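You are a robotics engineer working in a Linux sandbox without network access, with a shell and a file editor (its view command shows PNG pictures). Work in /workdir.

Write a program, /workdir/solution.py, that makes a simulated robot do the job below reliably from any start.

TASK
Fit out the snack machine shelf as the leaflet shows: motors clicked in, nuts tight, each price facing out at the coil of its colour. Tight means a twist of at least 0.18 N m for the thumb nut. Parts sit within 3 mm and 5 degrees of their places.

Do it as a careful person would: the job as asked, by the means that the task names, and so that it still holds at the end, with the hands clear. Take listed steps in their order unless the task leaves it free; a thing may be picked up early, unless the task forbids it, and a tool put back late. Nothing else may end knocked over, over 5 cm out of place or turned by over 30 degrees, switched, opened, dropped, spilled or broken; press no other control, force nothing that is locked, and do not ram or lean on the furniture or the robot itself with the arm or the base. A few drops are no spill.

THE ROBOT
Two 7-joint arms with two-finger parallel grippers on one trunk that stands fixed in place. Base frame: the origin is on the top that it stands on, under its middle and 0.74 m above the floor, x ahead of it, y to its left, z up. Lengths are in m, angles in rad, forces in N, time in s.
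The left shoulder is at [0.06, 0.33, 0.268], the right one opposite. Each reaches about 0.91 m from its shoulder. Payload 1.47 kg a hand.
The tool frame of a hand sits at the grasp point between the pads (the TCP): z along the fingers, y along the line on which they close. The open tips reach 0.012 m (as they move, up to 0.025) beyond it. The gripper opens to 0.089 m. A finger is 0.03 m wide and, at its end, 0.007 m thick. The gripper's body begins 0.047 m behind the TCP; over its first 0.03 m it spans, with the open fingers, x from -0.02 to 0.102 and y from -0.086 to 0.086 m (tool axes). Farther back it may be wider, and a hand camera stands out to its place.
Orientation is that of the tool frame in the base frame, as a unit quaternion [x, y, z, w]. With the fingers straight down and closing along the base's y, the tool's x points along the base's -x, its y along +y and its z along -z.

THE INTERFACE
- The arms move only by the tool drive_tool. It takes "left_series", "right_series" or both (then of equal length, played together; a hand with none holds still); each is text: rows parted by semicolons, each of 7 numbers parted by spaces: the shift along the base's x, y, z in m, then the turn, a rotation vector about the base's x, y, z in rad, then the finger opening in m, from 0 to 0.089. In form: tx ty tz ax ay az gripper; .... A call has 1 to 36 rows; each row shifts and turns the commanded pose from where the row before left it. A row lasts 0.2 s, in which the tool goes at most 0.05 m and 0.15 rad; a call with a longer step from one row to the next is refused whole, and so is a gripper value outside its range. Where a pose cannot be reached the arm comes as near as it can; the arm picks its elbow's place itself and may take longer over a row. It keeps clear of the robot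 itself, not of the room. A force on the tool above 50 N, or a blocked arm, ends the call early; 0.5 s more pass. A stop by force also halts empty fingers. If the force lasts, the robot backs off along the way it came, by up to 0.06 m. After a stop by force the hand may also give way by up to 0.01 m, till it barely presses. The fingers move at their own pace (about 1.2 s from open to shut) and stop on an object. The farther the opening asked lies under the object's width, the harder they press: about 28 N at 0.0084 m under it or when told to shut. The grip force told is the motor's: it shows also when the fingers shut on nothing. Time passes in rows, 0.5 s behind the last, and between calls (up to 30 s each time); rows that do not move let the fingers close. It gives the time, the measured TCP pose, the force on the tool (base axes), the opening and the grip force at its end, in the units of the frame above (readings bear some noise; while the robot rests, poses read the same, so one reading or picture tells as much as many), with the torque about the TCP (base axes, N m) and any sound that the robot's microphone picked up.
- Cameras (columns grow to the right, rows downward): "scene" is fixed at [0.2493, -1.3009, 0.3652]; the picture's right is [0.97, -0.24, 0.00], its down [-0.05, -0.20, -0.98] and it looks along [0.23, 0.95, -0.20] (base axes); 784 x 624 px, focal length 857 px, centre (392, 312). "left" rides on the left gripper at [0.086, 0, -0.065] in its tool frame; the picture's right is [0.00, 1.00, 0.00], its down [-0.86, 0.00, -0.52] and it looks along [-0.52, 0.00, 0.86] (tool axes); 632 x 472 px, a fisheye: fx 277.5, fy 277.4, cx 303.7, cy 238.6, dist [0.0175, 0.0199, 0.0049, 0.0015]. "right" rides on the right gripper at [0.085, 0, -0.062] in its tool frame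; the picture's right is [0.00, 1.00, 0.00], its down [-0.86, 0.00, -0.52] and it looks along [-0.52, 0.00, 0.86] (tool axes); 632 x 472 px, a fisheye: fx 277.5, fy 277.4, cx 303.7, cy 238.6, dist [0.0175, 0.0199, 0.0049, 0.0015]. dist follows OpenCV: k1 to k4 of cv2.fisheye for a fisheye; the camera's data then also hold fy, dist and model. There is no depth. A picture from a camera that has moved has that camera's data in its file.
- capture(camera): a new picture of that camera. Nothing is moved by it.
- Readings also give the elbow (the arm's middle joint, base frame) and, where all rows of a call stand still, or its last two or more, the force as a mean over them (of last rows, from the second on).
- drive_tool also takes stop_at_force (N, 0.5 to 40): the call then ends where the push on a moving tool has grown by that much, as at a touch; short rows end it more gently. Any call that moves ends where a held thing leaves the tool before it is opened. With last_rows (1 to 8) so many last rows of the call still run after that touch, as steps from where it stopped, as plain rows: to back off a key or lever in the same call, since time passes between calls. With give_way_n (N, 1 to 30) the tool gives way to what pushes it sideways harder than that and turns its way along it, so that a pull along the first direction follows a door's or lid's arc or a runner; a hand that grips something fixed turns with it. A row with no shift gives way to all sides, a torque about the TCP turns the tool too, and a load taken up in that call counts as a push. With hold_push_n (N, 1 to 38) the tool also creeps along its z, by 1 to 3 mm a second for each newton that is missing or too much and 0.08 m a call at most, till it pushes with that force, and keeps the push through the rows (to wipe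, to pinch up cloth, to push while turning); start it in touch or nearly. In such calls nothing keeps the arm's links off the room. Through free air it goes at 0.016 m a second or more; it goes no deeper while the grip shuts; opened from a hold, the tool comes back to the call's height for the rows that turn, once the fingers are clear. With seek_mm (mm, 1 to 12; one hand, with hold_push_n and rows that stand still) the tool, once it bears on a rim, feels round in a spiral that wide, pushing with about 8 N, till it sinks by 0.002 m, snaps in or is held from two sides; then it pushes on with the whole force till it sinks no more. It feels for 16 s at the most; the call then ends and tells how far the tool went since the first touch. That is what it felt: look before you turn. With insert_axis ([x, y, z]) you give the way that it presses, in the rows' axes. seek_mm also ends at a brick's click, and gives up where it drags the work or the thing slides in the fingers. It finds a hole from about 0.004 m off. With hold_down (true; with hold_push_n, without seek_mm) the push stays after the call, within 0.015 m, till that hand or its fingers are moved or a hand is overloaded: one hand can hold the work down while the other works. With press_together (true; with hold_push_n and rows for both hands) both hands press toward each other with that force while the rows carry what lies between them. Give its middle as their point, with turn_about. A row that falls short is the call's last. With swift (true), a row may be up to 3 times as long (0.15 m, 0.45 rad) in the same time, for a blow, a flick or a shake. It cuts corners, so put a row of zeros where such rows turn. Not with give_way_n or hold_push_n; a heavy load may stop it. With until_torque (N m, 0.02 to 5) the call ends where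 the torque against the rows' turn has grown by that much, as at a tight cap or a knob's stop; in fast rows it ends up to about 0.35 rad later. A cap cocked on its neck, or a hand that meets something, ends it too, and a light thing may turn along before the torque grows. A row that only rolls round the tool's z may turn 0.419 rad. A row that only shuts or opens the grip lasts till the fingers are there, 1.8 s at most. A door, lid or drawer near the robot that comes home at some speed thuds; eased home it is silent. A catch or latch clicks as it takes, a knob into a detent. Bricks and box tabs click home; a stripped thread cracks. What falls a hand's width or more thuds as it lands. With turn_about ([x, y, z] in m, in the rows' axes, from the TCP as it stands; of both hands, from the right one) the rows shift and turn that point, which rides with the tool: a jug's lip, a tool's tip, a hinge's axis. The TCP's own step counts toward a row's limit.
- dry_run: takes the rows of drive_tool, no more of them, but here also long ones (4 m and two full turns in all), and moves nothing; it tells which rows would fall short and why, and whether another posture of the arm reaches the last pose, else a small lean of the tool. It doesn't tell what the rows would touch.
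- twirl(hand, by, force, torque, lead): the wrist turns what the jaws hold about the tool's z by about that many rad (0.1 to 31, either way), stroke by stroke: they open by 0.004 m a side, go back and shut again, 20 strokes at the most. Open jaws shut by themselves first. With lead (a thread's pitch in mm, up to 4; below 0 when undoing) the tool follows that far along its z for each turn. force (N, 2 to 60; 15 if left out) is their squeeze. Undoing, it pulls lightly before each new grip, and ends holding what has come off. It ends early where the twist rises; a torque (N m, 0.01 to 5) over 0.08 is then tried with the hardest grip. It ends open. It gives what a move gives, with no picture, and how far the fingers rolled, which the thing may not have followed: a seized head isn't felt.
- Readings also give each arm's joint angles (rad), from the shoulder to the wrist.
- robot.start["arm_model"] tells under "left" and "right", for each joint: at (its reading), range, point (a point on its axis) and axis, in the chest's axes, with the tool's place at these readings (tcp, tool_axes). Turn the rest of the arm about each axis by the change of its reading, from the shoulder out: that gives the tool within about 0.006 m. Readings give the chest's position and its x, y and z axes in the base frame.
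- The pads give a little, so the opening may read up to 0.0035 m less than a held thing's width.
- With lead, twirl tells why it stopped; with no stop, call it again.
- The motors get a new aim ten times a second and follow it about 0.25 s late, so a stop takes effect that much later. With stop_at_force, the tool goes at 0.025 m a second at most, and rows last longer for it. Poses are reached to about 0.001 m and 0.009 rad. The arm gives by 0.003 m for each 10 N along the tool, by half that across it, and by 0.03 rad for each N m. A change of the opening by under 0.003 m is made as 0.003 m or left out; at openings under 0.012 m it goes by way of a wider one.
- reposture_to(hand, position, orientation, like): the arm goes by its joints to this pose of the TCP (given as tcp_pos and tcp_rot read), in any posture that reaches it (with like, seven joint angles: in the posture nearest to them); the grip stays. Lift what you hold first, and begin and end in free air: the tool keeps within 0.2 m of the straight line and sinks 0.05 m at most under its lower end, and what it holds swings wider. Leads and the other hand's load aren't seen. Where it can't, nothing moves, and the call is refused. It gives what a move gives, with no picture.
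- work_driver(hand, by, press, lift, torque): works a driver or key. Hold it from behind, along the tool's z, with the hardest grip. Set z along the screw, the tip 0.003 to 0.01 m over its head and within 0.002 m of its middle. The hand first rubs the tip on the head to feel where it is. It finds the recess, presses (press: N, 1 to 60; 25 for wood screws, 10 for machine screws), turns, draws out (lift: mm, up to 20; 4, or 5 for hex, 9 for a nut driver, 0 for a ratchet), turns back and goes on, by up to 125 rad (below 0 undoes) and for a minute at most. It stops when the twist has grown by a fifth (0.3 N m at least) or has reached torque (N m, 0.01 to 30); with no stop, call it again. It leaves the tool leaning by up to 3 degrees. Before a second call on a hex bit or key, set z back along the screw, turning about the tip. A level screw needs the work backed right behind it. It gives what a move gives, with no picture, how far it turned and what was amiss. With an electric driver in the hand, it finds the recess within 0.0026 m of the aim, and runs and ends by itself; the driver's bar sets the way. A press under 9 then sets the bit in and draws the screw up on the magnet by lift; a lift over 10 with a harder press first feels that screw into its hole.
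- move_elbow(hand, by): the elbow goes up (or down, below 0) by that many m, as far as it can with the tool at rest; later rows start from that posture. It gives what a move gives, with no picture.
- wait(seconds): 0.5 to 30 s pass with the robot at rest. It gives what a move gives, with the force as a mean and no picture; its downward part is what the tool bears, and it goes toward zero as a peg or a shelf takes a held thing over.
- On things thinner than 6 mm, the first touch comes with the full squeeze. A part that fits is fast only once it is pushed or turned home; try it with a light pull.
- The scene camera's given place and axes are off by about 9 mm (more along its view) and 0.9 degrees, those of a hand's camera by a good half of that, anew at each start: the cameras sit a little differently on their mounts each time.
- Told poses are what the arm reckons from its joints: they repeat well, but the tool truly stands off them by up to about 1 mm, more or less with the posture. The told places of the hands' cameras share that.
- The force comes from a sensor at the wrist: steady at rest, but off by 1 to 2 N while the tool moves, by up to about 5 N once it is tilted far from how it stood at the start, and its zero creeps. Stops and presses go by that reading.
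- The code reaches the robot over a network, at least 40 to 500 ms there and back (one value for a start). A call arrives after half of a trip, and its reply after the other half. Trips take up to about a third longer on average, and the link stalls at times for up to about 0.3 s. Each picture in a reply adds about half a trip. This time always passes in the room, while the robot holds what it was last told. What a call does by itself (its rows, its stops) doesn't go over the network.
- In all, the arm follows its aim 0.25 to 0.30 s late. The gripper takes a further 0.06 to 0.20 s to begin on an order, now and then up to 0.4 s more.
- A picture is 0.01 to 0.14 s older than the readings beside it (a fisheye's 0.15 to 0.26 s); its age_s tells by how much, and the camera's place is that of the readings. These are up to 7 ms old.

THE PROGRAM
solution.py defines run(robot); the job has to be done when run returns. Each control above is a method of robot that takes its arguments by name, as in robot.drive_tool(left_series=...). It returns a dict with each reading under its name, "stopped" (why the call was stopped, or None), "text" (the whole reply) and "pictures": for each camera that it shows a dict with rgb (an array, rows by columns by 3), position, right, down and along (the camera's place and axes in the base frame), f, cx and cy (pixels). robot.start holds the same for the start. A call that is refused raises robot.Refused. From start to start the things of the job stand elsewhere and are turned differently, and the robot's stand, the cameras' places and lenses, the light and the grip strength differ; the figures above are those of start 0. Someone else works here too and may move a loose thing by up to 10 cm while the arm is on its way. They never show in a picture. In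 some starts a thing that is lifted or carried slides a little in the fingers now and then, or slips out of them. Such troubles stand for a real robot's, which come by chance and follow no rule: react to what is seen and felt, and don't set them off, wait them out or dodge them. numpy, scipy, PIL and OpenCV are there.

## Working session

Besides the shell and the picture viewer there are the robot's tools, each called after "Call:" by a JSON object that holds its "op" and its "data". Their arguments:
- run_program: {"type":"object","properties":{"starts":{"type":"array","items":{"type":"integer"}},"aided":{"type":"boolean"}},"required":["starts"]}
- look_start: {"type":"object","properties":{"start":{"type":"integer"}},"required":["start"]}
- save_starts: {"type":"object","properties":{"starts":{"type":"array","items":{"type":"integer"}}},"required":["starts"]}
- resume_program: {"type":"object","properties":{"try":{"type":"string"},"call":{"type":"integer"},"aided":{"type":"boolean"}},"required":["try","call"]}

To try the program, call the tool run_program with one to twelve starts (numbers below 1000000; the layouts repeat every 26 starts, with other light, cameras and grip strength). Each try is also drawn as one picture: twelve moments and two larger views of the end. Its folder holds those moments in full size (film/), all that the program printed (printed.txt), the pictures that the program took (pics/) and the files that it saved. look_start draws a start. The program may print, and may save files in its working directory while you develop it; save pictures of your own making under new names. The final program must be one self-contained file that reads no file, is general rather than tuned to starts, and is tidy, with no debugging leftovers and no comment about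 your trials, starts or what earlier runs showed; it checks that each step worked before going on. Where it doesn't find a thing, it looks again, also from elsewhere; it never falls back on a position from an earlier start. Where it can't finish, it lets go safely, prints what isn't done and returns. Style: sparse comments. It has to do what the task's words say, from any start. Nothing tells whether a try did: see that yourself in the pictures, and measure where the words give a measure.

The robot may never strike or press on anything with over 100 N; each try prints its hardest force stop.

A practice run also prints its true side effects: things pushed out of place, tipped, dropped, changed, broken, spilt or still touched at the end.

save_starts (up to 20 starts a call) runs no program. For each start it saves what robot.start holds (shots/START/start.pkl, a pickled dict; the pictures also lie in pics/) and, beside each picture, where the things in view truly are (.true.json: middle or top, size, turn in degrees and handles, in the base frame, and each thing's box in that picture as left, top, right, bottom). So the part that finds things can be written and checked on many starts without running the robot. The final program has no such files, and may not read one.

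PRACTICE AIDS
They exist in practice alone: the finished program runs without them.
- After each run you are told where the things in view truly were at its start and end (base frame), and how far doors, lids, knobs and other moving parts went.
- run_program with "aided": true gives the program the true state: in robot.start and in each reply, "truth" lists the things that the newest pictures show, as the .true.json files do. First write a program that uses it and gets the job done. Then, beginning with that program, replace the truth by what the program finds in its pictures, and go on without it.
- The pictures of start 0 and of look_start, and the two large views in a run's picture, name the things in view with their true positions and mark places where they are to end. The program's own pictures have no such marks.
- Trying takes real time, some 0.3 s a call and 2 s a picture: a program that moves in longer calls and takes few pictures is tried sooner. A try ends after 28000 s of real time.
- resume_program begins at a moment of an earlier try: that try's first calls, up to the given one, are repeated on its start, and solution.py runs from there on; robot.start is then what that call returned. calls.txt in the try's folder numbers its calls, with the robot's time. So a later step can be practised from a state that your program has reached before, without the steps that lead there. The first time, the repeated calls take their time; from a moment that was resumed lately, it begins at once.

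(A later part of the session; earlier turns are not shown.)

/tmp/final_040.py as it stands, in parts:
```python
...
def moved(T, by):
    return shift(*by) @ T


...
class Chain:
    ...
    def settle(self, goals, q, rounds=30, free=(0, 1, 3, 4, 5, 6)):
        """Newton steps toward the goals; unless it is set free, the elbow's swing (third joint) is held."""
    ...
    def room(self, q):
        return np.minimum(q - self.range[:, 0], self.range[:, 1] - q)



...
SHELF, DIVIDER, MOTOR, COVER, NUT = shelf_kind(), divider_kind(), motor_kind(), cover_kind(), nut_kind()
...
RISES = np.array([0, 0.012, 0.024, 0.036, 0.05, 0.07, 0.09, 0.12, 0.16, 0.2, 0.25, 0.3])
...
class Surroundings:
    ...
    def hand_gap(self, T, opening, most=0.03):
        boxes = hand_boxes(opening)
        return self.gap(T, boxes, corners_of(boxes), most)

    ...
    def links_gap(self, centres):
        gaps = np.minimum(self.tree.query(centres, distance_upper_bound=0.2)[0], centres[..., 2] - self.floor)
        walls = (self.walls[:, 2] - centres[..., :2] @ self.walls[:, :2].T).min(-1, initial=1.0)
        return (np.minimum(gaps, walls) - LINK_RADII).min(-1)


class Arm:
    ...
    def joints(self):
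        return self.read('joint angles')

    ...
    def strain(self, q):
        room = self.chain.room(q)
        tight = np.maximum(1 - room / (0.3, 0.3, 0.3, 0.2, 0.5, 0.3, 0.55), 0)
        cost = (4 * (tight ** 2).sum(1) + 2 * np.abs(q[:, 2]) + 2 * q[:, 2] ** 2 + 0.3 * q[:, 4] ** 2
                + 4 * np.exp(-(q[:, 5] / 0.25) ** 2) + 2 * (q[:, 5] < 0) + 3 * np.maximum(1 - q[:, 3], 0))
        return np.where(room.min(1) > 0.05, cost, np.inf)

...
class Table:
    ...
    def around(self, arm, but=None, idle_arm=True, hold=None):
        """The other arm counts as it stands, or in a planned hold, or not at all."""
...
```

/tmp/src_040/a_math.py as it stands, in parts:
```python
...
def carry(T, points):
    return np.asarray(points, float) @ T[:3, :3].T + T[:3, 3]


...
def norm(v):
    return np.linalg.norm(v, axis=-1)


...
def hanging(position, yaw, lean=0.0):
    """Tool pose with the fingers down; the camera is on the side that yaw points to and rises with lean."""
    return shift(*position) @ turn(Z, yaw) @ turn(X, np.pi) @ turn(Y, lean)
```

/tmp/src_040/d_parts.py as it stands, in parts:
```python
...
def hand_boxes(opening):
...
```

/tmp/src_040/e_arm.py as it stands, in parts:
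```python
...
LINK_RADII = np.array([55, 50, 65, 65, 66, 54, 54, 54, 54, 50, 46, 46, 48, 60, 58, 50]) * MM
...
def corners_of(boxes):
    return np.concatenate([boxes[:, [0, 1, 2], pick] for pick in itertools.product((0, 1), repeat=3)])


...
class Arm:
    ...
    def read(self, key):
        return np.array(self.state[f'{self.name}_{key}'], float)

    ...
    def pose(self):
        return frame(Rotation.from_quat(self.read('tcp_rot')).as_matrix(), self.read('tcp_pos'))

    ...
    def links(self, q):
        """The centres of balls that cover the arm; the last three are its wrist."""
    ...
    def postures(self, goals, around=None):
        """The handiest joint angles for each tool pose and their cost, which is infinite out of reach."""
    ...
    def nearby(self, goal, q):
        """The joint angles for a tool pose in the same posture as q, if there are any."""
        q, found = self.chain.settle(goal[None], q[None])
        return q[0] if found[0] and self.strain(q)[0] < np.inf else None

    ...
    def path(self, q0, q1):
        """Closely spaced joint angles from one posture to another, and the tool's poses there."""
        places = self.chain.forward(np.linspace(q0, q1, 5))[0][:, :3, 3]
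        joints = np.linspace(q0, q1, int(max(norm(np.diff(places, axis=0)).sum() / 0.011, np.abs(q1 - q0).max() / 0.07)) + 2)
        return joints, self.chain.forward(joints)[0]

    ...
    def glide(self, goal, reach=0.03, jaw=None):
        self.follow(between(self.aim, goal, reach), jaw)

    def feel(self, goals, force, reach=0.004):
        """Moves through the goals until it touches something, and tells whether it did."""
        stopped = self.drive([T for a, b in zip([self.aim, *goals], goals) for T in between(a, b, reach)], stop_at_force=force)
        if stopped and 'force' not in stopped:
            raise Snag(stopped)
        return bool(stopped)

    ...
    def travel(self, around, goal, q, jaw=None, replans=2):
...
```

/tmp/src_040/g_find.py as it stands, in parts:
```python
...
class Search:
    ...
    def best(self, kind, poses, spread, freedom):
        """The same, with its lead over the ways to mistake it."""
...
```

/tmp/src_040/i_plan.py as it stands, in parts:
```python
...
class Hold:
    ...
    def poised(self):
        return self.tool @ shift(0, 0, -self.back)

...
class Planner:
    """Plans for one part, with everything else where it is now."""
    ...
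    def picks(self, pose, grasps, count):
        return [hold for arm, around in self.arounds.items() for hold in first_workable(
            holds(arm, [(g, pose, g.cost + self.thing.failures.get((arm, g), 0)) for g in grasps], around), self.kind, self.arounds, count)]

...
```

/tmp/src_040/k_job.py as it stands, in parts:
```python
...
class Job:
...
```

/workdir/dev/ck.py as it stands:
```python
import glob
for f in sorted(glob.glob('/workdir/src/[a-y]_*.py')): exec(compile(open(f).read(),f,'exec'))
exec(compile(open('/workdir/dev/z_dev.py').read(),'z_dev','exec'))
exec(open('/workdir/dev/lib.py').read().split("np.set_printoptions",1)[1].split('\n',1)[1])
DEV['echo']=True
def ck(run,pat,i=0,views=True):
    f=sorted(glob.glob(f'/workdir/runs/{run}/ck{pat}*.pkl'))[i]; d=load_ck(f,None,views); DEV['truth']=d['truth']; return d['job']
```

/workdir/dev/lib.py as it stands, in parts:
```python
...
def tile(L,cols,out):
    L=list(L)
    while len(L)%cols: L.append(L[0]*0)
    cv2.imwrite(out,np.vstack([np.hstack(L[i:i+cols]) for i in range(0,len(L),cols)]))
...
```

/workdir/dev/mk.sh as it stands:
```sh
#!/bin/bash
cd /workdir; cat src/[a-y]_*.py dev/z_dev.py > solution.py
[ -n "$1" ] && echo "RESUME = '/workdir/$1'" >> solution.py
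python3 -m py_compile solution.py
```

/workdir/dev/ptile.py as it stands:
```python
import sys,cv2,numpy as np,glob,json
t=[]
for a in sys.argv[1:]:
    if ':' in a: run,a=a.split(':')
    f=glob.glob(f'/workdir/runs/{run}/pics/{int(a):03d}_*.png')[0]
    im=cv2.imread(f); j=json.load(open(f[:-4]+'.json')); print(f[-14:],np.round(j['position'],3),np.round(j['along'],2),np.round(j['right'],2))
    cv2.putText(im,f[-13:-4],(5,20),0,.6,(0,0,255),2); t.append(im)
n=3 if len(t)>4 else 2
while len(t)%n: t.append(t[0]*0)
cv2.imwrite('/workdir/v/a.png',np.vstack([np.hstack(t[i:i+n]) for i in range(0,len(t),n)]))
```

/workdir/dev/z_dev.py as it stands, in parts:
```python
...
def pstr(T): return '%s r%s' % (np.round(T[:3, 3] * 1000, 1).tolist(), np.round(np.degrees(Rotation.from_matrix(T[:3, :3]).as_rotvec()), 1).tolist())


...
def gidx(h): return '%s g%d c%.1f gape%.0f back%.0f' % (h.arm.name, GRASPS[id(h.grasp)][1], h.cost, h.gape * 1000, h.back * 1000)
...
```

```bash
cd /workdir; cp /tmp/final_040.py solution.py; grep -n -E "ATTEMPT|PLAN|SNAG|blocked" runs/041_start126/log.txt | cut -c1-220 | head -60; sed -n '/ATTEMPT 0/,+24p' runs/041_start126/log.txt | cut -c1-200 | head -50
```

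```text
79:76 t144 c38 ATTEMPT 0 divider
80:76 t144 c39 PLAN divider final pick left g34 c4.2 gape24 back85 put left g34 c6.5 gape24 back85 lift52 
126:118 t233 c43 ATTEMPT 1 divider
127:118 t233 c45 PLAN divider final pick left g35 c8.1 gape24 back85 put left g35 c10.7 gape24 back85 lift52 
142:133 t262 c46   . drive l 13r {'stop_at_force': 5} [71.6, 167.9, 69.8] F [-0.2, -0.2, -0.1] op 24.0  stopped in row 13 (left hand): the arm was blocked (forearm on something outside); the commanded pose is now t 
143:133 t266 c46 SNAG in take stopped in row 13 (left hand): the arm was blocked (forearm on something outside); the commanded pose is now the measured one
144:133 t266 c46 ATTEMPT 1 divider
145:133 t266 c47 PLAN divider final pick left g35 c8.2 gape24 back85 put left g35 c10.7 gape24 back85 lift52 
151:139 t276 c48   . drive l 12r {'stop_at_force': 5} [70.5, 166.8, 67.0] F [0.3, -0.3, 0.3] op 24.0  stopped in row 12 (left hand): the arm was blocked (forearm on something outside); the commanded pose is now t 
152:139 t281 c48 SNAG in take stopped in row 12 (left hand): the arm was blocked (forearm on something outside); the commanded pose is now the measured one
153:139 t281 c48 ATTEMPT 1 divider
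154:139 t281 c48 PLAN divider final pick left g35 c8.2 gape24 back85 put left g35 c10.7 gape24 back85 lift52 
160:145 t291 c49   . drive l 13r {'stop_at_force': 5} [71.7, 167.6, 68.3] F [-0.1, 0.0, 0.1] op 24.0  stopped in row 13 (left hand): the arm was blocked (forearm on something outside); the commanded pose is now t 
161:145 t296 c49 SNAG in take stopped in row 13 (left hand): the arm was blocked (forearm on something outside); the commanded pose is now the measured one
162:145 t296 c49 ATTEMPT 1 divider
163:145 t296 c49 PLAN divider final pick left g35 c8.2 gape24 back85 put left g35 c10.7 gape24 back85 lift52 
169:151 t306 c50   . drive l 13r {'stop_at_force': 5} [79.5, 176.2, 66.6] F [-0.6, -0.9, 1.3] op 24.0  stopped in row 13 (left hand): the arm was blocked (forearm on something outside); the commanded pose is now t 
170:151 t310 c50 SNAG in take stopped in row 13 (left hand): the arm was blocked (forearm on something outside); the commanded pose is now the measured one
171:151 t310 c50 ATTEMPT 1 divider
172:151 t310 c50 PLAN divider final pick left g35 c8.2 gape24 back85 put left g35 c10.7 gape24 back85 lift52 
178:157 t321 c51   . drive l 13r {'stop_at_force': 5} [78.6, 174.9, 72.6] F [0.9, -0.3, -0.1] op 24.0  stopped in row 12 (left hand): the arm was blocked (forearm on something outside); the commanded pose is now t 
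179:157 t325 c51 SNAG in take stopped in row 12 (left hand): the arm was blocked (forearm on something outside); the commanded pose is now the measured one
180:157 t325 c51 ATTEMPT 1 divider
181:157 t325 c52 PLAN divider final pick left g35 c8.2 gape24 back85 put left g35 c10.7 gape24 back85 lift52 
190:166 t342 c52   . drive l 1r  [74.3, 169.4, 80.5] F [0.3, 0.1, -0.4] op 4.0  stopped in row 1 (left hand): the arm was blocked (forearm on something outside); the commanded pose is now th 
191:166 t344 c52 SNAG in bring stopped in row 1 (left hand): the arm was blocked (forearm on something outside); the commanded pose is now the measured one
192:166 t344 c52 ATTEMPT 1 divider
203:176 t362 c53 PLAN divider final pick left g35 c9.2 gape24 back85 put left g35 c11.7 gape24 back85 lift52 
209:182 t373 c54   . drive l 13r {'stop_at_force': 5} [78.3, 174.3, 68.1] F [-0.1, 0.1, -0.2] op 24.0  stopped in row 13 (left hand): the arm was blocked (forearm on something outside); the commanded pose is now t 
210:182 t377 c54 SNAG in take stopped in row 13 (left hand): the arm was blocked (forearm on something outside); the commanded pose is now the measured one
211:182 t377 c54 ATTEMPT 1 divider
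212:182 t377 c54 PLAN divider final pick left g35 c9.2 gape24 back85 put left g35 c11.7 gape24 back85 lift52 
213:183 t377 c55   . drive l 6r  [71.5, 165.7, 81.3] F [0.2, 0.2, -0.1] op 50.0  stopped in row 3 (left hand): the arm was blocked (forearm on something outside); the commanded pose is now th 
214:183 t381 c55 SNAG in size_up stopped in row 3 (left hand): the arm was blocked (forearm on something outside); the commanded pose is now the measured one
215:183 t381 c55 ATTEMPT 1 divider
216:183 t381 c56 PLAN divider final pick left g19 c7.6 gape24 back45 put left g19 c12.6 gape24 back85 lift52 
259:222 t449 c60 ATTEMPT 2 motor
260:222 t449 c61 PLAN motor final pick right g1 c1.4 gape44 back85 put right g1 c4.1 gape44 back85 lift52 
272:233 t471 c61 SNAG in bring stopped in row 5 (right hand): the held thing left the tool; the commanded pose is now the measured one
273:233 t471 c61 ATTEMPT 2 motor
284:242 t485 c64 PLAN motor final pick right g1 c2.4 gape44 back85 put right g1 c5.1 gape44 back85 lift52 
307:262 t527 c65 ATTEMPT 3 motor
308:262 t527 c73 PLAN motor rest pick right g92 c7.1 gape64 back85 put right g92 c13.5 gape64 back85 lift24 
333:285 t577 c73 ATTEMPT 3 motor
334:285 t577 c74 PLAN motor final pick right g0 c1.4 gape44 back85 put right g0 c3.7 gape44 back85 lift52 
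358:306 t620 c75 ATTEMPT 4 motor
359:306 t620 c81 PLAN motor rest pick right g92 c7.3 gape64 back45 put right g92 c13.8 gape64 back85 lift24 
385:330 t670 c81 ATTEMPT 4 motor
386:330 t670 c81 PLAN motor final pick right g0 c1.4 gape44 back85 put right g0 c3.7 gape44 back85 lift52 
393:336 t678 c82 SNAG in size_up something has moved
394:336 t678 c82 ATTEMPT 4 motor
395:336 t678 c82 PLAN motor final pick right g0 c1.4 gape44 back85 put right g0 c3.7 gape44 back85 lift52 
417:355 t716 c83 ATTEMPT 5 red coil
418:355 t716 c83 PLAN red coil final pick right g47 c0.6 gape18 back85 put right g47 c1.5 gape18 back85 lift76 
443:376 t758 c85 ATTEMPT 6 yellow coil
444:376 t758 c85 PLAN yellow coil final pick right g41 c1.0 gape18 back85 put right g41 c2.5 gape18 back85 lift76 
470:398 t804 c87 ATTEMPT 7 green coil
471:398 t804 c88 PLAN green coil final pick right g77 c2.4 gape12 back85 put right g77 c5.5 gape12 back85 lift76 
495:418 t845 c89 ATTEMPT 8 cover
496:418 t845 c90 PLAN cover final pick right g3 c1.2 gape28 back85 put right g3 c3.5 gape28 back85 lift32 
76 t144 c38 ATTEMPT 0 divider
76 t144 c39 PLAN divider final pick left g34 c4.2 gape24 back85 put left g34 c6.5 gape24 back85 lift52 
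77 t144 c39   . drive r 3r  [483.4, -500.3, 180.6] F [1.2, 0.0, 0.0] op 88.8   
78 t157 c39   . repos r 1r  [465.1, -438.8, 359.9] F [0.0, -0.1, -0.5] op 88.8   
79 t159 c39   . drive r 2r  [465.8, -438.7, 359.9] F [0.1, 0.0, -0.5] op 88.8   
80 t160 c39   . repos l 1r  [298.1, 70.4, 296.3] F [0.2, 0.3, 0.2] op 13.6   
81 t163 c39   . repos l 1r  [181.5, 79.1, 225.2] F [0.3, -0.1, 0.0] op 13.6   
82 t165 c39   . repos l 1r  [99.8, 131.0, 147.4] F [0.1, -0.1, 0.2] op 13.6   
83 t168 c39   . drive l 2r  [100.1, 130.8, 147.6] F [0.0, 0.2, 0.3] op 49.6   
85 t171 c39 snap left
85 t171 c40 refit True divider [-0.0, -0.0, 0.0] [-0.9  0.8  0. ] ERR [-1.0, 1.0, 0.0] yaw0 tilt 0/0
86 t171 c40   . drive l 1r  [100.1, 130.7, 147.6] F [-0.1, 0.2, 0.1] op 23.6   
87 t173 c40   . drive l 16r {'stop_at_force': 5} [109.7, 144.4, 88.8] F [0.1, -0.1, 0.1] op 23.6   
88 t177 c40   . drive l 12r {'stop_at_force': 5} [112.7, 147.9, 66.4] F [-0.2, 0.0, 0.1] op 23.6   
89 t180 c40   . drive l 1r  [113.0, 148.8, 66.2] F [0.4, -0.1, -0.2] op 4.0   
90 t182 c40   . drive l 3r {'stop_at_force': 14} [113.8, 148.6, 78.6] F [-0.4, 0.1, -0.5] op 4.0   
91 t183 c40   . drive l 1r  [113.1, 148.4, 102.6] F [0.0, 0.3, 0.2] op 4.0   
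92 t185 c40   . repos l 1r  [157.1, 25.2, 156.2] F [0.2, 0.2, -0.5] op 4.0   
93 t186 c40   . repos l 1r  [232.8, -92.1, 159.2] F [0.0, 0.2, -0.3] op 4.0   
94 t188 c40   . repos l 1r  [330.9, -180.5, 115.1] F [0.2, -0.5, -0.6] op 4.0   
95 t189 c40   . drive l 2r  [331.2, -179.8, 114.9] F [-0.1, 0.0, -0.3] op 4.0   
97 t192 c40 snap left
97 t192 c40 gauge_load  [-0.  -0.3  0. ] [0.1, 0.0, -0.1] ERR [-0.0, 1.0, -0.0] yaw0 tilt 0/0
97 t192 c40 gauge_shelf 0.76 [-0.7, 0.1, -0.0] r[0.0, 0.0, 0.0] view [ 0. -0. -0.]
98 t192 c40   . drive l 1r  [331.0, -180.0, 116.1] F [0.0, 0.1, -0.6] op 4.0   
```

```bash
cd /workdir; cat runs/040_start126/printed.txt | head -3; ls runs/041_start126 | head -60; sed -n '/def table_sides/,/^def /p' src/*.py; sed -n '/^def within/,/^def /p' src/*.py; sed -n '/^def ground/,/^def /p' src/*.py
```

```text
divider: stopped in row 13 (left hand): the arm was blocked (forearm on something outside); the commanded pose is now the measured one
divider: stopped in row 13 (left hand): the arm was blocked (forearm on something outside); the commanded pose is now the measured one
divider: stopped in row 11 (left hand): the arm was blocked (forearm on something outside); the commanded pose is now the measured one
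calls.txt
ck0007_snap.pkl
ck0012_snap.pkl
ck0016_snap.pkl
ck0021_snap.pkl
ck0024_snap.pkl
ck0028_snap.pkl
ck0032_snap.pkl
ck0036_snap.pkl
ck0041_snap.pkl
ck0046_snap.pkl
ck0051_snap.pkl
ck0059_snap.pkl
ck0063_snap.pkl
ck0068_snap.pkl
ck0076_snap.pkl
ck0076_try00.pkl
ck0085_snap.pkl
ck0097_snap.pkl
ck0110_snap.pkl
ck0118_snap.pkl
ck0118_try01.pkl
ck0130_snap.pkl
ck0133_try01.pkl
ck0136_snap.pkl
ck0139_try01.pkl
ck0142_snap.pkl
ck0145_try01.pkl
ck0148_snap.pkl
ck0151_try01.pkl
ck0154_snap.pkl
ck0157_try01.pkl
ck0160_snap.pkl
ck0166_try01.pkl
ck0170_snap.pkl
ck0179_snap.pkl
ck0182_try01.pkl
ck0183_try01.pkl
ck0188_snap.pkl
ck0201_snap.pkl
ck0215_snap.pkl
ck0222_snap.pkl
ck0222_try02.pkl
ck0227_snap.pkl
ck0233_try02.pkl
ck0238_snap.pkl
ck0242_snap.pkl
ck0246_snap.pkl
ck0254_snap.pkl
ck0262_try03.pkl
ck0267_snap.pkl
ck0279_snap.pkl
ck0285_try03.pkl
ck0290_snap.pkl
ck0298_snap.pkl
ck0306_try04.pkl
ck0312_snap.pkl
ck0324_snap.pkl
ck0330_try04.pkl
ck0336_snap.pkl
def table_sides(views, bases):
    """The four sides of the table top, each as an outward normal and its distance from the origin."""
    step = 0.005
    grid = np.dstack(np.meshgrid(np.arange(-0.6, 1.5, step), np.arange(-1.5, 1.2, step), 0.0))
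    votes, field, weight = 0, 0, 0.1
    for view in views:
        cells, far, edges = overhead(view, grid)
        odds, trust = view.tints / 8, (view.scenery([])[1][cells] != UNSEEN) / far ** 2
        votes = votes + trust * np.tanh((odds[:, WOOD] - np.delete(odds, [WOOD, IVORY, GREY], 1).max(1)) / 2)[cells]
        field, weight = field + trust * edges, weight + trust
    rows, columns = np.nonzero(np.abs(field / weight)[5:-5, 5:-5] > 0.05) + np.array([[5], [5]])
    points, field, wooden = grid[rows, columns, :2], (field / weight)[rows, columns], votes / weight > 0.3

    def side(normal):
        right, up = np.round(4 * normal).astype(int)
        strength = np.clip((field * np.conj(normal @ (1, 1j)) ** 2).real, 0, 0.16) * wooden[rows - up, columns - right]
        profile = np.convolve(np.bincount(((points @ normal + 2.5) * 1000).astype(int), strength, 5000), np.ones(12), 'same')
        profile[:int(((bases @ normal).max() + 2.54) * 1000)] = 0
        last = np.flatnonzero(profile >= 0.45 * profile.max()).max()
        return *normal, (last - 30 + profile[last - 30:last + 1].argmax()) / 1000 - 2.5, profile.max()

    options = np.array([[side(n) for n in ring(1, 4, phase=phase)] for phase in np.arange(0, 1, 1 / 120)])
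    return options[options[..., 3].sum(1).argmax(), :, :3]


def within(sides, points, margin=0.0):
def within(sides, points, margin=0.0):
    return (points[..., :2] @ sides[:, :2].T < sides[:, 2] - margin).all(-1)


def nudged(poses, centre, steps):
def ground(view, height=0.0):
    """Where each ray of a view meets a level plane."""
    T = view.pose
    rays = view.camera.rays @ T[:3, :3].T
    return T[:2, 3] + rays[:, :2] * ((height - T[2, 3]) / np.minimum(rays[:, 2:], -0.01))


def develop(view, bare):
```

```bash
cd /workdir; cat > dev/w1.py <<'E'
exec(open('/workdir/dev/ck.py').read())
for pat in ('0118_try','0130_snap','0133_try','0139_try','0151_try','0166_try','0183_try'):
    job=ck('041_start126',pat,0,False); tb=job.table; a=tb.arms['left']
    if pat=='0118_try': print(tb.sides, tb.walls, sep='\n')
    c=a.links(a.joints)[0]; w=(tb.walls[:,2]-c[:,:2]@tb.walls[:,:2].T)-LINK_RADII[:,None]
    i=np.unravel_index(w.argmin(),w.shape)
    print(pat,a.joints,'elbow',a.read('elbow'),'gap',w.min(0).round(3),i,c[i[0]])
E
python3 dev/w1.py; sed -n '127,143p' runs/041_start126/log.txt | cut -c1-200; ls runs/041_start126/film
```

```text
[[ 0.71  0.71  0.59]
 [-0.71  0.71  0.29]
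 [-0.71 -0.71  0.26]
 [ 0.71 -0.71  1.1 ]]
[[ 0.71  0.71  0.62]
 [-0.71  0.71  0.41]
 [ 0.71 -0.71  1.22]]
0118_try [-0.25 -0.76 -0.01  2.38 -0.01  1.52  1.3 ] elbow [-0.1   0.29  0.52] gap [0.06 0.07 1.22] (np.int64(14), np.int64(0)) [0.31 0.4  0.57]
0130_snap [ 2.62 -1.22 -0.8   2.87 -0.72  1.68  0.12] elbow [0.31 0.43 0.4 ] gap [0.03 0.19 1.2 ] (np.int64(4), np.int64(0)) [0.31 0.43 0.4 ]
0133_try [ 2.56 -1.14 -1.06  3.02 -0.99  1.46  0.14] elbow [0.3  0.43 0.41] gap [0.03 0.18 1.2 ] (np.int64(4), np.int64(0)) [0.3  0.43 0.41]
0139_try [ 2.57 -1.13 -1.08  3.02 -0.99  1.45  0.13] elbow [0.3  0.43 0.42] gap [0.04 0.18 1.2 ] (np.int64(4), np.int64(0)) [0.3  0.43 0.42]
0151_try [ 2.48 -1.19 -1.06  3.06 -1.01  1.49  0.09] elbow [0.29 0.46 0.4 ] gap [0.02 0.17 1.21] (np.int64(4), np.int64(0)) [0.3  0.45 0.4 ]
0166_try [ 2.52 -1.14 -1.    3.01 -0.92  1.48  0.1 ] elbow [0.29 0.44 0.42] gap [0.03 0.18 1.21] (np.int64(4), np.int64(0)) [0.29 0.44 0.42]
0183_try [ 2.52 -1.12 -0.98  3.01 -0.91  1.45  0.09] elbow [0.29 0.44 0.42] gap [0.03 0.18 1.21] (np.int64(4), np.int64(0)) [0.29 0.44 0.42]
118 t233 c45 PLAN divider final pick left g35 c8.1 gape24 back85 put left g35 c10.7 gape24 back85 lift52 
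119 t233 c45   . repos r 1r  [417.1, -236.6, 232.1] F [0.6, 0.7, 1.3] op 88.8   
120 t238 c45   . repos r 1r  [412.4, -386.6, 334.0] F [0.6, 0.2, 0.7] op 88.8   
121 t240 c45   . repos r 1r  [336.9, -490.2, 440.3] F [-0.3, 0.1, -0.3] op 88.8   
122 t242 c45   . drive r 2r  [337.0, -490.1, 440.2] F [-0.4, 0.2, -0.4] op 88.8   
123 t243 c46   . repos l 1r  [342.8, 261.9, 259.2] F [-0.1, -0.2, 0.1] op 50.0   
124 t246 c46   . repos l 1r  [284.6, 128.8, 187.4] F [0.0, 0.0, 0.7] op 50.0   
125 t247 c46   . repos l 1r  [187.7, 124.8, 203.4] F [0.2, -0.6, 0.5] op 50.0   
126 t249 c46   . repos l 1r  [120.2, 143.5, 187.6] F [0.0, -0.3, 0.0] op 50.0   
127 t251 c46   . repos l 1r  [66.9, 160.8, 147.4] F [0.1, 0.0, 0.3] op 50.0   
128 t253 c46   . drive l 2r  [67.1, 160.6, 147.6] F [0.0, -0.2, 0.3] op 50.0   
130 t255 c46 snap left
130 t255 c46 refit True divider [-0.0, -0.0, -0.1] [-0.6  0.6 -0. ] ERR [0.0, 0.0, 0.0] yaw-0 tilt 0/0
131 t255 c46   . drive l 1r  [67.1, 160.6, 147.6] F [0.0, -0.2, 0.3] op 24.0   
132 t258 c46   . drive l 16r {'stop_at_force': 5} [77.5, 173.7, 89.0] F [-0.1, -0.1, 0.1] op 24.0   
133 t262 c46   . drive l 13r {'stop_at_force': 5} [71.6, 167.9, 69.8] F [-0.2, -0.2, -0.1] op 24.0  stopped in row 13 (left hand): the arm was blocked (forearm on something outside); the commanded pos
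133 t266 c46 SNAG in take stopped in row 13 (left hand): the arm was blocked (forearm on something outside); the commanded pose is now the measured one
00_0s.png
01_45s.png
02_83s.png
03_168s.png
04_238s.png
05_368s.png
06_509s.png
07_739s.png
08_866s.png
09_1093s.png
10_1322s.png
11_1639s.png
```

```bash
cd /workdir; cat > dev/w1.py <<'E'
exec(open('/workdir/dev/ck.py').read())
np.set_printoptions(precision=3)
for f in sorted(glob.glob('/workdir/runs/041_start126/ck0[01]*.pkl')+glob.glob('/workdir/runs/041_start126/ck020*.pkl')):
    pat=os.path.basename(f)[2:-4]
    if int(pat[:4])<76: continue
    job=ck('041_start126',pat,0,False); tb=job.table; a=tb.arms['left']
    c=a.links(a.joints)[0]; w=c[:,:2]@tb.walls[0,:2]+LINK_RADII
    print(pat,a.joints,'reach',w[3:10], 'tcp',a.pose[:3,3])
print(tb.sides,tb.walls,a.chain.range)
E
python3 dev/w1.py; python3 dev/ptile.py 041_start126:019 026 030 015
```

```text
0076_snap [ 0.522 -0.194  0.003  1.869 -0.002  1.466 -1.299] reach [0.329 0.34  0.267 0.279 0.297 0.35  0.365] tcp [0.424 0.12  0.36 ]
0076_try00 [ 0.522 -0.194  0.003  1.869 -0.002  1.466 -1.299] reach [0.329 0.34  0.267 0.279 0.297 0.35  0.365] tcp [0.424 0.12  0.36 ]
0085_snap [ 1.492 -0.74   0.066  2.876 -0.143  1.197  2.44 ] reach [0.444 0.442 0.384 0.348 0.316 0.356 0.31 ] tcp [0.1   0.131 0.148]
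0097_snap [ 1.187  0.541 -0.023  1.63  -0.267  1.077  2.04 ] reach [0.294 0.266 0.195 0.177 0.163 0.214 0.187] tcp [ 0.331 -0.18   0.115]
0110_snap [ 0.546 -0.192 -0.021  1.866 -0.003  1.468  1.3  ] reach [0.33  0.342 0.268 0.281 0.299 0.352 0.367] tcp [0.424 0.12  0.36 ]
0118_snap [-0.251 -0.756 -0.007  2.381 -0.005  1.517  1.304] reach [0.202 0.202 0.158 0.194 0.233 0.26  0.321] tcp [0.311 0.397 0.33 ]
0118_try01 [-0.251 -0.756 -0.007  2.381 -0.005  1.517  1.304] reach [0.202 0.202 0.158 0.194 0.233 0.26  0.321] tcp [0.311 0.397 0.33 ]
0130_snap [ 2.618 -1.223 -0.799  2.873 -0.717  1.677  0.12 ] reach [0.554 0.586 0.571 0.526 0.482 0.485 0.408] tcp [0.067 0.161 0.148]
0133_try01 [ 2.559 -1.143 -1.058  3.025 -0.988  1.464  0.138] reach [0.55  0.583 0.555 0.509 0.464 0.479 0.405] tcp [0.072 0.168 0.07 ]
0136_snap [ 2.62  -1.227 -0.792  2.875 -0.716  1.681  0.12 ] reach [0.554 0.586 0.571 0.527 0.483 0.486 0.408] tcp [0.067 0.162 0.148]
0139_try01 [ 2.566 -1.127 -1.082  3.018 -0.991  1.445  0.134] reach [0.548 0.581 0.551 0.506 0.461 0.476 0.403] tcp [0.07  0.167 0.067]
0142_snap [ 2.615 -1.223 -0.792  2.875 -0.714  1.677  0.12 ] reach [0.554 0.586 0.571 0.527 0.483 0.486 0.408] tcp [0.067 0.162 0.148]
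0145_try01 [ 2.56  -1.129 -1.072  3.019 -0.988  1.452  0.136] reach [0.548 0.581 0.552 0.506 0.462 0.477 0.404] tcp [0.072 0.168 0.068]
0148_snap [ 2.615 -1.22  -0.794  2.875 -0.714  1.674  0.122] reach [0.554 0.586 0.57  0.526 0.482 0.485 0.407] tcp [0.066 0.161 0.147]
0151_try01 [ 2.482 -1.189 -1.058  3.056 -1.007  1.489  0.093] reach [0.557 0.596 0.568 0.524 0.481 0.495 0.42 ] tcp [0.08  0.176 0.067]
0154_snap [ 2.615 -1.215 -0.789  2.876 -0.709  1.672  0.124] reach [0.553 0.585 0.57  0.525 0.481 0.484 0.406] tcp [0.066 0.162 0.147]
0157_try01 [ 2.477 -1.192 -1.023  3.051 -0.977  1.494  0.082] reach [0.557 0.597 0.569 0.524 0.481 0.495 0.42 ] tcp [0.079 0.175 0.073]
0160_snap [ 2.599 -1.216 -0.778  2.882 -0.707  1.663  0.11 ] reach [0.554 0.587 0.571 0.527 0.483 0.486 0.408] tcp [0.066 0.162 0.147]
0166_try01 [ 2.525 -1.143 -0.997  3.012 -0.922  1.484  0.096] reach [0.551 0.586 0.557 0.512 0.468 0.482 0.408] tcp [0.074 0.169 0.081]
0170_snap [ 2.468 -1.271 -0.85   3.    -0.812  1.627  0.051] reach [0.563 0.605 0.584 0.541 0.499 0.507 0.429] tcp [0.081 0.178 0.111]
0179_snap [ 2.59  -1.196 -0.777  2.876 -0.696  1.656  0.098] reach [0.553 0.585 0.568 0.524 0.48  0.484 0.407] tcp [0.067 0.161 0.148]
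0182_try01 [ 2.456 -1.159 -1.028  3.058 -0.981  1.45   0.066] reach [0.555 0.594 0.563 0.519 0.477 0.493 0.419] tcp [0.078 0.174 0.068]
0183_try01 [ 2.515 -1.124 -0.976  3.014 -0.913  1.452  0.087] reach [0.55  0.583 0.554 0.509 0.465 0.48  0.406] tcp [0.071 0.166 0.081]
0188_snap [ 1.756 -0.546  0.038  2.923 -0.243  1.237 -0.38 ] reach [0.441 0.429 0.383 0.338 0.295 0.325 0.278] tcp [0.081 0.177 0.103]
0201_snap [ 1.168  0.88   0.044  1.108 -0.529  1.388 -1.044] reach [0.273 0.243 0.172 0.154 0.141 0.191 0.159] tcp [ 0.395 -0.219  0.114]
[[ 0.707  0.707  0.592]
 [-0.707  0.707  0.295]
 [-0.707 -0.707  0.256]
 [ 0.707 -0.707  1.098]] [[ 0.707  0.707  0.617]
 [-0.707  0.707  0.415]
 [ 0.707 -0.707  1.218]] [[-3.054  3.054]
 [-2.025  2.059]
 [-3.054  3.054]
 [-0.052  3.159]
 [-3.054  3.054]
 [-1.658  3.107]
 [-3.054  3.054]]
s/019_left.png [ 0.181 -0.127  0.394] [-0.11  0.42 -0.9 ] [-0.97 -0.26  0.  ]
s/026_left.png [0.459 0.08  0.393] [-0.37  0.22 -0.9 ] [-0.5  -0.86  0.  ]
s/030_left.png [0.372 0.129 0.372] [-0.49  0.41 -0.77] [-0.64 -0.76  0.  ]
s/015_left.png [ 0.452 -0.052  0.419] [-0.03  0.03 -1.  ] [-0.71 -0.71  0.  ]
```

View /workdir/runs/041_start126/film/05_368s.png

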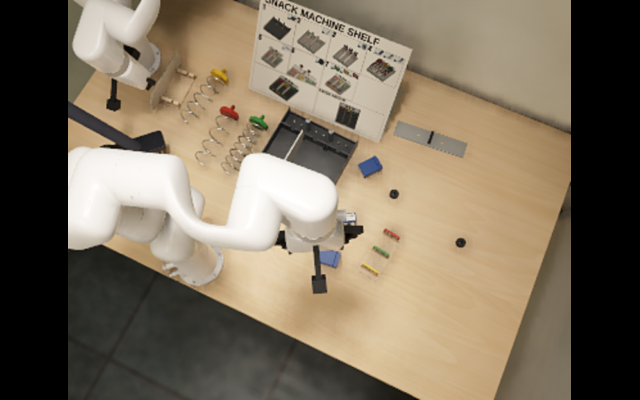

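```bash
cd /workdir; cat > solution.py <<'E'
import pickle
def run(robot):
    pickle.dump({k: v for k, v in robot.start.items() if k != 'pictures'}, open('state.pkl', 'wb'))
    print(robot.start['text'][:1500])
E
```

```text
(no output)
```

Call:
{"op": "resume_program", "data": {"try": "040_start132", "call": 237}}

```text
start 132: the program ran to its end; ended at 465 s after 0 calls; force stops 0; side effects: none; picture: runs/042_start132/film.png
truly, at the start (base frame, m): snack machine shelf middle [0.388, -0.215, 0.039], turned -96.0 degrees; lane divider middle [0.491, 0.297, 0.036], turned -104.0 degrees; lane divider middle [0.48, 0.254, 0.036], turned -104.0 degrees; red snack coil middle [0.402, 0.06, 0.028], turned -88.0 degrees; red price tag middle [0.385, -0.521, 0.021], turned -113.0 degrees; yellow snack coil middle [0.455, 0.153, 0.028], turned -81.0 degrees; yellow price tag middle [0.283, -0.479, 0.021], turned -113.0 degrees; green snack coil middle [0.329, -0.03, 0.028], turned -94.0 degrees; green price tag middle [0.334, -0.5, 0.021], turned -113.0 degrees; motor cover middle [0.492, -0.574, 0.011], turned 110.0 degrees; coil motor middle [0.181, -0.442, 0.02], turned 167.0 degrees; coil motor middle [0.302, -0.4, 0.029], turned -76.0 degrees; coil motor middle [0.534, -0.401, 0.02], turned -68.0 degrees; thumb nut middle [0.277, -0.653, 0.008], turned -128.0 degrees; thumb nut middle [0.322, -0.597, 0.008], turned 56.0 degrees; leaflet middle [0.654, -0.137, 0.133], turned -94.0 degrees
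truly, at the end (base frame, m): snack machine shelf middle [0.388, -0.215, 0.039], turned -96.0 degrees; lane divider middle [0.366, -0.249, 0.034], turned -96.0 degrees; lane divider middle [0.374, -0.178, 0.034], turned -96.0 degrees; red snack coil middle [0.402, 0.06, 0.028], turned -88.0 degrees; red price tag middle [0.385, -0.521, 0.021], turned -113.0 degrees; yellow snack coil middle [0.455, 0.153, 0.028], turned -81.0 degrees; yellow price tag middle [0.283, -0.479, 0.021], turned -113.0 degrees; green snack coil middle [0.329, -0.03, 0.028], turned -94.0 degrees; green price tag middle [0.334, -0.5, 0.021], turned -113.0 degrees; motor cover middle [0.492, -0.574, 0.011], turned 110.0 degrees; coil motor middle [0.181, -0.442, 0.02], turned 167.0 degrees; coil motor middle [0.494, -0.154, 0.035], turned -96.0 degrees; coil motor middle [0.486, -0.226, 0.035], turned -96.0 degrees; thumb nut middle [0.277, -0.653, 0.008], turned -128.0 degrees; thumb nut middle [0.322, -0.597, 0.008], turned 56.0 degrees; price tag holder middle [0.334, -0.5, 0.008], turned -113.0 degrees
time: 465.2
left_tcp_pos: [0.4802, 0.3296, 0.3597]
left_tcp_rot: [0.796, 0.605, -0.001, -0.001]
left_wrist_force: [0.1, 0.3, -0.2]
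left_moment: [-0.02, 0.01, -0.01]
left_opening: 0.05
left_grip_force: 0.1
left_joint angles: [0.002, -0.192, -0.002, 1.868, -0.002, 1.466, 1.3]
left_elbow: [0.056, 0.33, 0.5661]
right_tcp_pos: [0.2043, -0.3422, 0.0767]
right_tcp_rot: [-0.538, 0.679, -0.312, -0.39]
right_wrist_force: [0.6, 0.5, -0.3]
right_moment: [-0.09, 0.05, -0.07]
right_opening: 0.0705
right_grip_force: 0.1
right_joint angles: [1.672, -0.026, -0.911, 2.815, -0.524, 1.349, 2.972]
right_elbow: [0.099, -0.3008, 0.5622]
right joints allow a turn about the tool's z of: [0.0, -5.934]
chest position: [0.0002, -0.0, 0.2682]
chest axes: [[1.0, 0.0, 0.0], [0.0, 1.0, 0.0], [0.0, 0.0, 1.0]]
head pan, tilt: [-0.258, 0.998]
```

Call:
{"op": "resume_program", "data": {"try": "040_start126", "call": 301}}

```text
start 126: the program ran to its end; ended at 613 s after 0 calls; force stops 0; side effects: pressed on wall corridor with the arm or base; picture: runs/043_start126/film.png
truly, at the start (base frame, m): snack machine shelf middle [0.409, -0.159, 0.039], turned -48.0 degrees; lane divider middle [0.117, 0.217, 0.036], turned -42.0 degrees; lane divider middle [0.15, 0.187, 0.036], turned -42.0 degrees; red snack coil middle [0.212, 0.002, 0.028], turned -44.0 degrees; red price tag middle [0.564, -0.437, 0.021], turned -53.0 degrees; yellow snack coil middle [0.214, 0.135, 0.028], turned -52.0 degrees; yellow price tag middle [0.477, -0.504, 0.021], turned -53.0 degrees; green snack coil middle [0.278, -0.052, 0.028], turned -49.0 degrees; green price tag middle [0.521, -0.471, 0.021], turned -53.0 degrees; motor cover middle [0.779, -0.208, 0.011], turned 140.0 degrees; coil motor middle [0.384, -0.44, 0.02], turned -127.0 degrees; coil motor middle [0.467, -0.37, 0.029], turned -13.0 degrees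; coil motor middle [0.579, -0.239, 0.02], turned -82.0 degrees; thumb nut middle [0.731, -0.518, 0.008], turned -48.0 degrees; thumb nut middle [0.616, -0.33, 0.008], turned -154.0 degrees; leaflet middle [0.554, 0.045, 0.133], turned -45.0 degrees
truly, at the end (base frame, m): snack machine shelf middle [0.409, -0.158, 0.039], turned -48.0 degrees; lane divider middle [0.419, -0.198, 0.034], turned -48.0 degrees; lane divider middle [0.371, -0.145, 0.034], turned -48.0 degrees; red snack coil middle [0.212, 0.002, 0.028], turned -44.0 degrees; red price tag middle [0.564, -0.437, 0.021], turned -53.0 degrees; yellow snack coil middle [0.214, 0.135, 0.028], turned -52.0 degrees; yellow price tag middle [0.477, -0.504, 0.021], turned -53.0 degrees; green snack coil middle [0.278, -0.052, 0.028], turned -49.0 degrees; green price tag middle [0.521, -0.471, 0.021], turned -53.0 degrees; motor cover middle [0.779, -0.208, 0.011], turned 140.0 degrees; coil motor middle [0.449, -0.418, 0.02], turned -127.0 degrees; coil motor middle [0.434, -0.039, 0.035], turned -48.0 degrees; coil motor middle [0.482, -0.092, 0.035], turned -48.0 degrees; thumb nut middle [0.731, -0.518, 0.008], turned -48.0 degrees; thumb nut middle [0.616, -0.33, 0.008], turned -154.0 degrees; price tag holder middle [0.521, -0.471, 0.008], turned -53.0 degrees
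time: 613.2
left_tcp_pos: [0.3795, 0.3299, 0.4398]
left_tcp_rot: [0.796, -0.605, 0.001, 0.001]
left_wrist_force: [-0.2, 0.1, 0.2]
left_mean force: [-0.1, 0.0, 0.12]
left_moment: [-0.01, -0.04, -0.01]
left_opening: 0.05
left_grip_force: 0.1
left_joint angles: [0.017, -0.456, -0.012, 1.862, -0.003, 1.735, -1.295]
left_elbow: [-0.022, 0.3321, 0.554]
right_tcp_pos: [0.3368, -0.4035, 0.0699]
right_tcp_rot: [0.876, -0.291, 0.364, 0.122]
right_wrist_force: [0.0, 0.6, 1.3]
right_mean force: [-0.03, 0.63, 1.3]
right_moment: [0.02, 0.12, -0.05]
right_opening: 0.0643
right_grip_force: 0.0
right_joint angles: [-0.188, -0.442, 0.002, 3.094, -2.21, 0.398, 2.58]
right_elbow: [-0.016, -0.315, 0.5551]
chest position: [0.0001, -0.0, 0.2681]
chest axes: [[1.0, 0.0, 0.0], [0.0, 1.0, 0.0], [0.0, 0.0, 1.0]]
hardest press of base, trunk or arm so far: 60 N
stops so far: 5
```

```bash
cd /workdir; cp /tmp/final_040.py solution.py; grep -E "ATTEMPT [45]|PLAN motor" runs/041_start132/log.txt | cut -c1-160; cat > dev/w2.py <<'E'
exec(open('/workdir/dev/ck.py').read())
np.set_printoptions(precision=3)
def stuck(run,st):
    job=ck(run,'*_try04',0,False); tb=job.table; tb.state.update(pickle.load(open(f'/workdir/runs/{st}/state.pkl','rb')))
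    for a in tb.arms.values(): a.aim=a.pose
    m=[t for t in tb.parts if t.kind is MOTOR and t.seat is None][0]; m.lost=True; tb.views=[]
    return job,m
if __name__=='__main__':
  for run,st in(('041_start132','042_start132'),('041_start126','043_start126')):
    job,m=stuck(run,st); tb=job.table; a=tb.arms['right']; ar=tb.around(a)
    poses=np.array([moved(a.aim,r*Z) for r in RISES]); q,f=a.chain.settle(poses,np.tile(a.joints,(len(RISES),1)))
    print(run,'floor',ar.floor,'links',ar.links_gap(a.links(a.joints)),'strain',a.strain(a.joints[None]))
    print(' found',f,'\n room',a.chain.room(q).min(1),'\n gap',np.array([ar.hand_gap(T,.089) for T in poses]),'\n links',ar.links_gap(a.links(q)))
    ar.floor=0; print(' gap0',np.array([ar.hand_gap(T,.089) for T in poses]))
E
python3 dev/w2.py
```

```text
144 t272 c46 PLAN motor final pick right g1 c1.4 gape44 back85 put right g1 c4.0 gape44 back85 lift52 
168 t314 c63 PLAN motor rest pick right g92 c3.2 gape64 back85 put right g92 c9.6 gape64 back85 lift24 
191 t373 c64 PLAN motor final pick right g1 c1.4 gape44 back85 put right g1 c3.5 gape44 back85 lift52 
214 t416 c65 ATTEMPT 4 motor
214 t416 c69 PLAN motor rest pick right g34 c0.6 gape64 back85 put right g34 c2.6 gape64 back85 lift24 ONWARD left g170 c4.7 gape44 back85 [435.0, -108.2, 242.9
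266 t528 c72 ATTEMPT 5 red coil
041_start132 floor 0.075 links [0.035] strain [6.456]
 found [ True  True  True  True  True  True  True  True  True  True  True  True] 
 room [ 0.082  0.059  0.039  0.021  0.001 -0.027 -0.056 -0.109 -0.208 -0.36  -0.688 -1.45 ] 
 gap [-0.017 -0.005  0.007  0.019  0.026  0.01   0.002  0.002  0.003  0.01   0.014  0.03 ] 
 links [0.034 0.046 0.058 0.07  0.084 0.104 0.124 0.138 0.138 0.138 0.138 0.138]
 gap0 [0.025 0.027 0.027 0.025 0.026 0.01  0.002 0.002 0.003 0.01  0.014 0.03 ]
041_start126 floor 0.075 links [0.061] strain [3.683]
 found [ True  True  True  True  True  True  True  True  True  True  True  True] 
 room [ 0.064  0.047  0.025 -0.005 -0.06  -0.145 -0.155 -0.11  -0.015  0.095  0.243  0.399] 
 gap [-0.023 -0.011  0.001  0.013  0.027  0.03   0.03   0.03   0.03   0.03   0.03   0.03 ] 
 links [0.061 0.073 0.085 0.097 0.111 0.131 0.138 0.138 0.138 0.138 0.138 0.138]
 gap0 [0.03 0.03 0.03 0.03 0.03 0.03 0.03 0.03 0.03 0.03 0.03 0.03]
```

```bash
cd /workdir; sed -n '/ATTEMPT 4 motor/,/ATTEMPT 5/p' runs/041_start132/log.txt | cut -c1-190 | head -24; cat >> dev/w2.py <<'E'
  job=ck('041_start132','*_try04',0,False); tb=job.table
  m=[t for t in tb.parts if t.kind is MOTOR and t.seat is None][0]; print(pstr(m.pose),m.middle)
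  pl=Planner(tb,m)
  for h in pl.picks(m.pose,MOTOR.grasps,8): print(gidx(h),h.q,h.arm.nearby(h.poised,h.q),h.poised[:3,3])
E
python3 dev/w2.py | tail -12; grep -n "0.025, 0.12" -r dev/*.py src | head; grep -ln "wall" dev/*.py
```

```text
214 t416 c65 ATTEMPT 4 motor
214 t416 c69 PLAN motor rest pick right g34 c0.6 gape64 back85 put right g34 c2.6 gape64 back85 lift24 ONWARD left g170 c4.7 gape44 back85 [435.0, -108.2, 242.9] r[21.6, -89.8, -154.4]
215 t416 c69   . repos r 1r  [346.6, -464.2, 133.6] F [0.4, 0.2, 0.2] op 50.3   
216 t422 c69   . repos r 1r  [171.4, -488.9, 114.3] F [0.2, 0.3, 0.3] op 50.3   
217 t424 c69   . drive r 2r  [171.4, -489.1, 114.2] F [-0.1, 0.4, 0.0] op 64.4   
219 t427 c69 snap right
219 t427 c69 refit True motor [0.0, 0.0, -0.0] [-0.1 -0.5 -0. ] ERR [0.0, -0.0, -1.0] yaw0 tilt 90/90
220 t427 c69   . drive r 1r  [171.4, -489.1, 114.2] F [0.1, 0.4, -0.1] op 64.4   
221 t428 c69   . drive r 16r {'stop_at_force': 5} [177.4, -459.7, 60.6] F [0.3, 0.2, 0.3] op 64.4   
222 t432 c69   . drive r 12r {'stop_at_force': 5} [179.8, -448.3, 40.8] F [0.0, 0.1, 0.3] op 64.4   
223 t436 c69   . drive r 1r  [179.7, -448.2, 40.7] F [0.2, 0.0, -0.2] op 40.1   
224 t438 c69   . drive r 4r {'stop_at_force': 14} [179.7, -448.7, 53.2] F [0.5, 0.4, -1.1] op 40.1   
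225 t439 c69   . drive r 1r  [179.6, -448.2, 76.9] F [0.6, 0.3, -1.5] op 40.1   
226 t440 c69   . repos r 1r  [368.5, -351.7, 162.4] F [0.3, 0.3, -1.2] op 40.1   
227 t443 c69   . repos r 1r  [428.1, -96.0, 288.8] F [0.4, 0.3, -0.9] op 40.1   
228 t444 c69   . drive r 2r  [428.1, -96.1, 288.5] F [0.4, 0.1, -0.8] op 40.1   
230 t447 c69 snap right
230 t447 c69 gauge_load  [0.1 0.1 0.8] [-0.0, 0.1, 0.0] ERR [0.0, 1.0, -1.0] yaw-0 tilt 62/61
231 t447 c69   . drive r 2r  [429.5, -96.5, 266.2] F [0.6, 0.7, -0.9] op 40.1   
232 t449 c70   . repos l 1r  [456.1, 140.6, 326.0] F [0.2, 0.0, -0.2] op 50.0   
233 t451 c70   . repos l 1r  [423.8, 28.2, 321.1] F [0.2, -0.1, -0.3] op 50.0   
234 t453 c70   . drive l 2r  [423.8, 28.3, 321.2] F [0.4, 0.1, -0.3] op 44.1   
235 t454 c70   . drive l 1r  [423.8, 28.3, 321.2] F [0.2, -0.1, -0.3] op 44.1   
236 t455 c70   . drive l 16r {'stop_at_force': 5} [423.7, -25.3, 290.0] F [0.1, -0.1, -0.1] op 44.1   
 gap [-0.023 -0.011  0.001  0.013  0.027  0.03   0.03   0.03   0.03   0.03   0.03   0.03 ] 
 links [0.061 0.073 0.085 0.097 0.111 0.131 0.138 0.138 0.138 0.138 0.138 0.138]
 gap0 [0.03 0.03 0.03 0.03 0.03 0.03 0.03 0.03 0.03 0.03 0.03 0.03]
[175.2, -469.4, 27.0] r[13.5, 120.5, 120.5] [ 0.181 -0.442  0.019]
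right g34 c0.6 gape64 back85 [-1.129 -0.274  0.     2.966  0.399  0.917  0.345] [-1.258 -0.406  0.     2.789  0.274  1.232  0.382] [ 0.171 -0.489  0.114]
right g82 c1.4 gape64 back85 [-1.09  -0.318  0.     3.004  0.421  0.915  0.368] [-1.232 -0.457  0.     2.827  0.286  1.238  0.404] [ 0.174 -0.475  0.114]
right g35 c1.7 gape64 back85 [-1.13  -0.274  0.     2.966  0.399  0.917 -2.797] [-1.258 -0.406  0.     2.789  0.274  1.232 -2.76 ] [ 0.171 -0.489  0.114]
right g83 c2.3 gape64 back85 [-1.09  -0.318  0.     3.004  0.421  0.915 -2.774] [-1.232 -0.457  0.     2.828  0.286  1.238 -2.738] [ 0.174 -0.475  0.114]
right g166 c4.5 gape77 back85 [-0.544 -0.173  0.     2.864 -0.193  0.96   2.974] [-0.487 -0.272  0.     2.671 -0.137  1.254  2.955] [ 0.23  -0.453  0.114]
right g33 c4.7 gape64 back85 [-1.254  0.019  0.     2.772  0.421  1.098 -2.942] [-1.367 -0.033  0.     2.572  0.305  1.352 -2.899] [ 0.166 -0.509  0.098]
right g36 c5.6 gape64 back85 [-1.585 -0.748  0.85   3.099  0.893  1.032  0.208] [-1.938 -1.159  0.85   2.918  0.8    1.573  0.028] [ 0.176 -0.465  0.124]
right g31 c8.9 gape64 back85 [-1.867  0.336  0.5    2.589  0.275  1.236 -2.885] [-1.934  0.346  0.5    2.355  0.202  1.469 -2.848] [ 0.163 -0.525  0.077]
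src/h_cell.py:43:    return (sides + np.where(facing > 0.7, 0.025, 0.12)[:, None] * Z)[facing > -0.7]
dev/p1.py
dev/sim.py
dev/t12.py
dev/t28.py
dev/t30.py
dev/t4.py
dev/w1.py
```

```bash
cd /workdir; ls runs/041_start132/ck00*try00*; dev/mk.sh runs/041_start126/ck0076_try00.pkl; cat > dev/w3.py <<'E'

def _work(s):
    tb = s.table; a = tb.arms['left']; print(tb.sides.round(3).tolist())
    for side in [w for w in tb.sides if w[2] - w[:2] @ a.chain.shoulder[:2] < 0.75 and any(norm(w[:2] - v[:2]) < 0.1 for v in tb.walls)]:
        n = np.r_[side[:2], 0]; t = np.cross(Z, n); d = side[2] - n @ a.chain.shoulder; best = None
        for off in (0, 0.2, -0.2, 0.35, -0.35, 0.45, -0.45):
            for h in (0.4, 0.5, 0.33):
                for lean in (1.4, 1.0, -1.4, -1.0):
                    for yaw in (0, np.pi):
                        T = hanging(a.chain.shoulder * (1, 1, 0) + n * (d - 0.07) + t * off + h * Z, np.arctan2(n[1], n[0]) + yaw, lean)
                        if T[:3, 2] @ n < 0.8: continue
                        q, c = a.postures([T, moved(T, 0.17 * n)])
                        if best is None or c.sum() < best[0]: best = c.sum(), T, q[0]
        try:
            a.travel(tb.around(a), best[1], best[2], 0.0)
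            hit = a.feel([moved(a.aim, 0.25 * n)], 3)
            pts = carry(a.pose, corners_of(hand_boxes(a.read('opening'))))
            print('side', side.round(3), 'hit', hit, 'wall at %.3f' % (pts @ n).max(), 'beyond edge %.3f' % ((pts @ n).max() - side[2]), a.pose[:3, 2].round(2))
            a.glide(best[1])
        except Snag as e: print('snag', e)
Job.work = _work
E
cat dev/w3.py >> solution.py
```

```text
runs/041_start132/ck0072_try00.pkl
```

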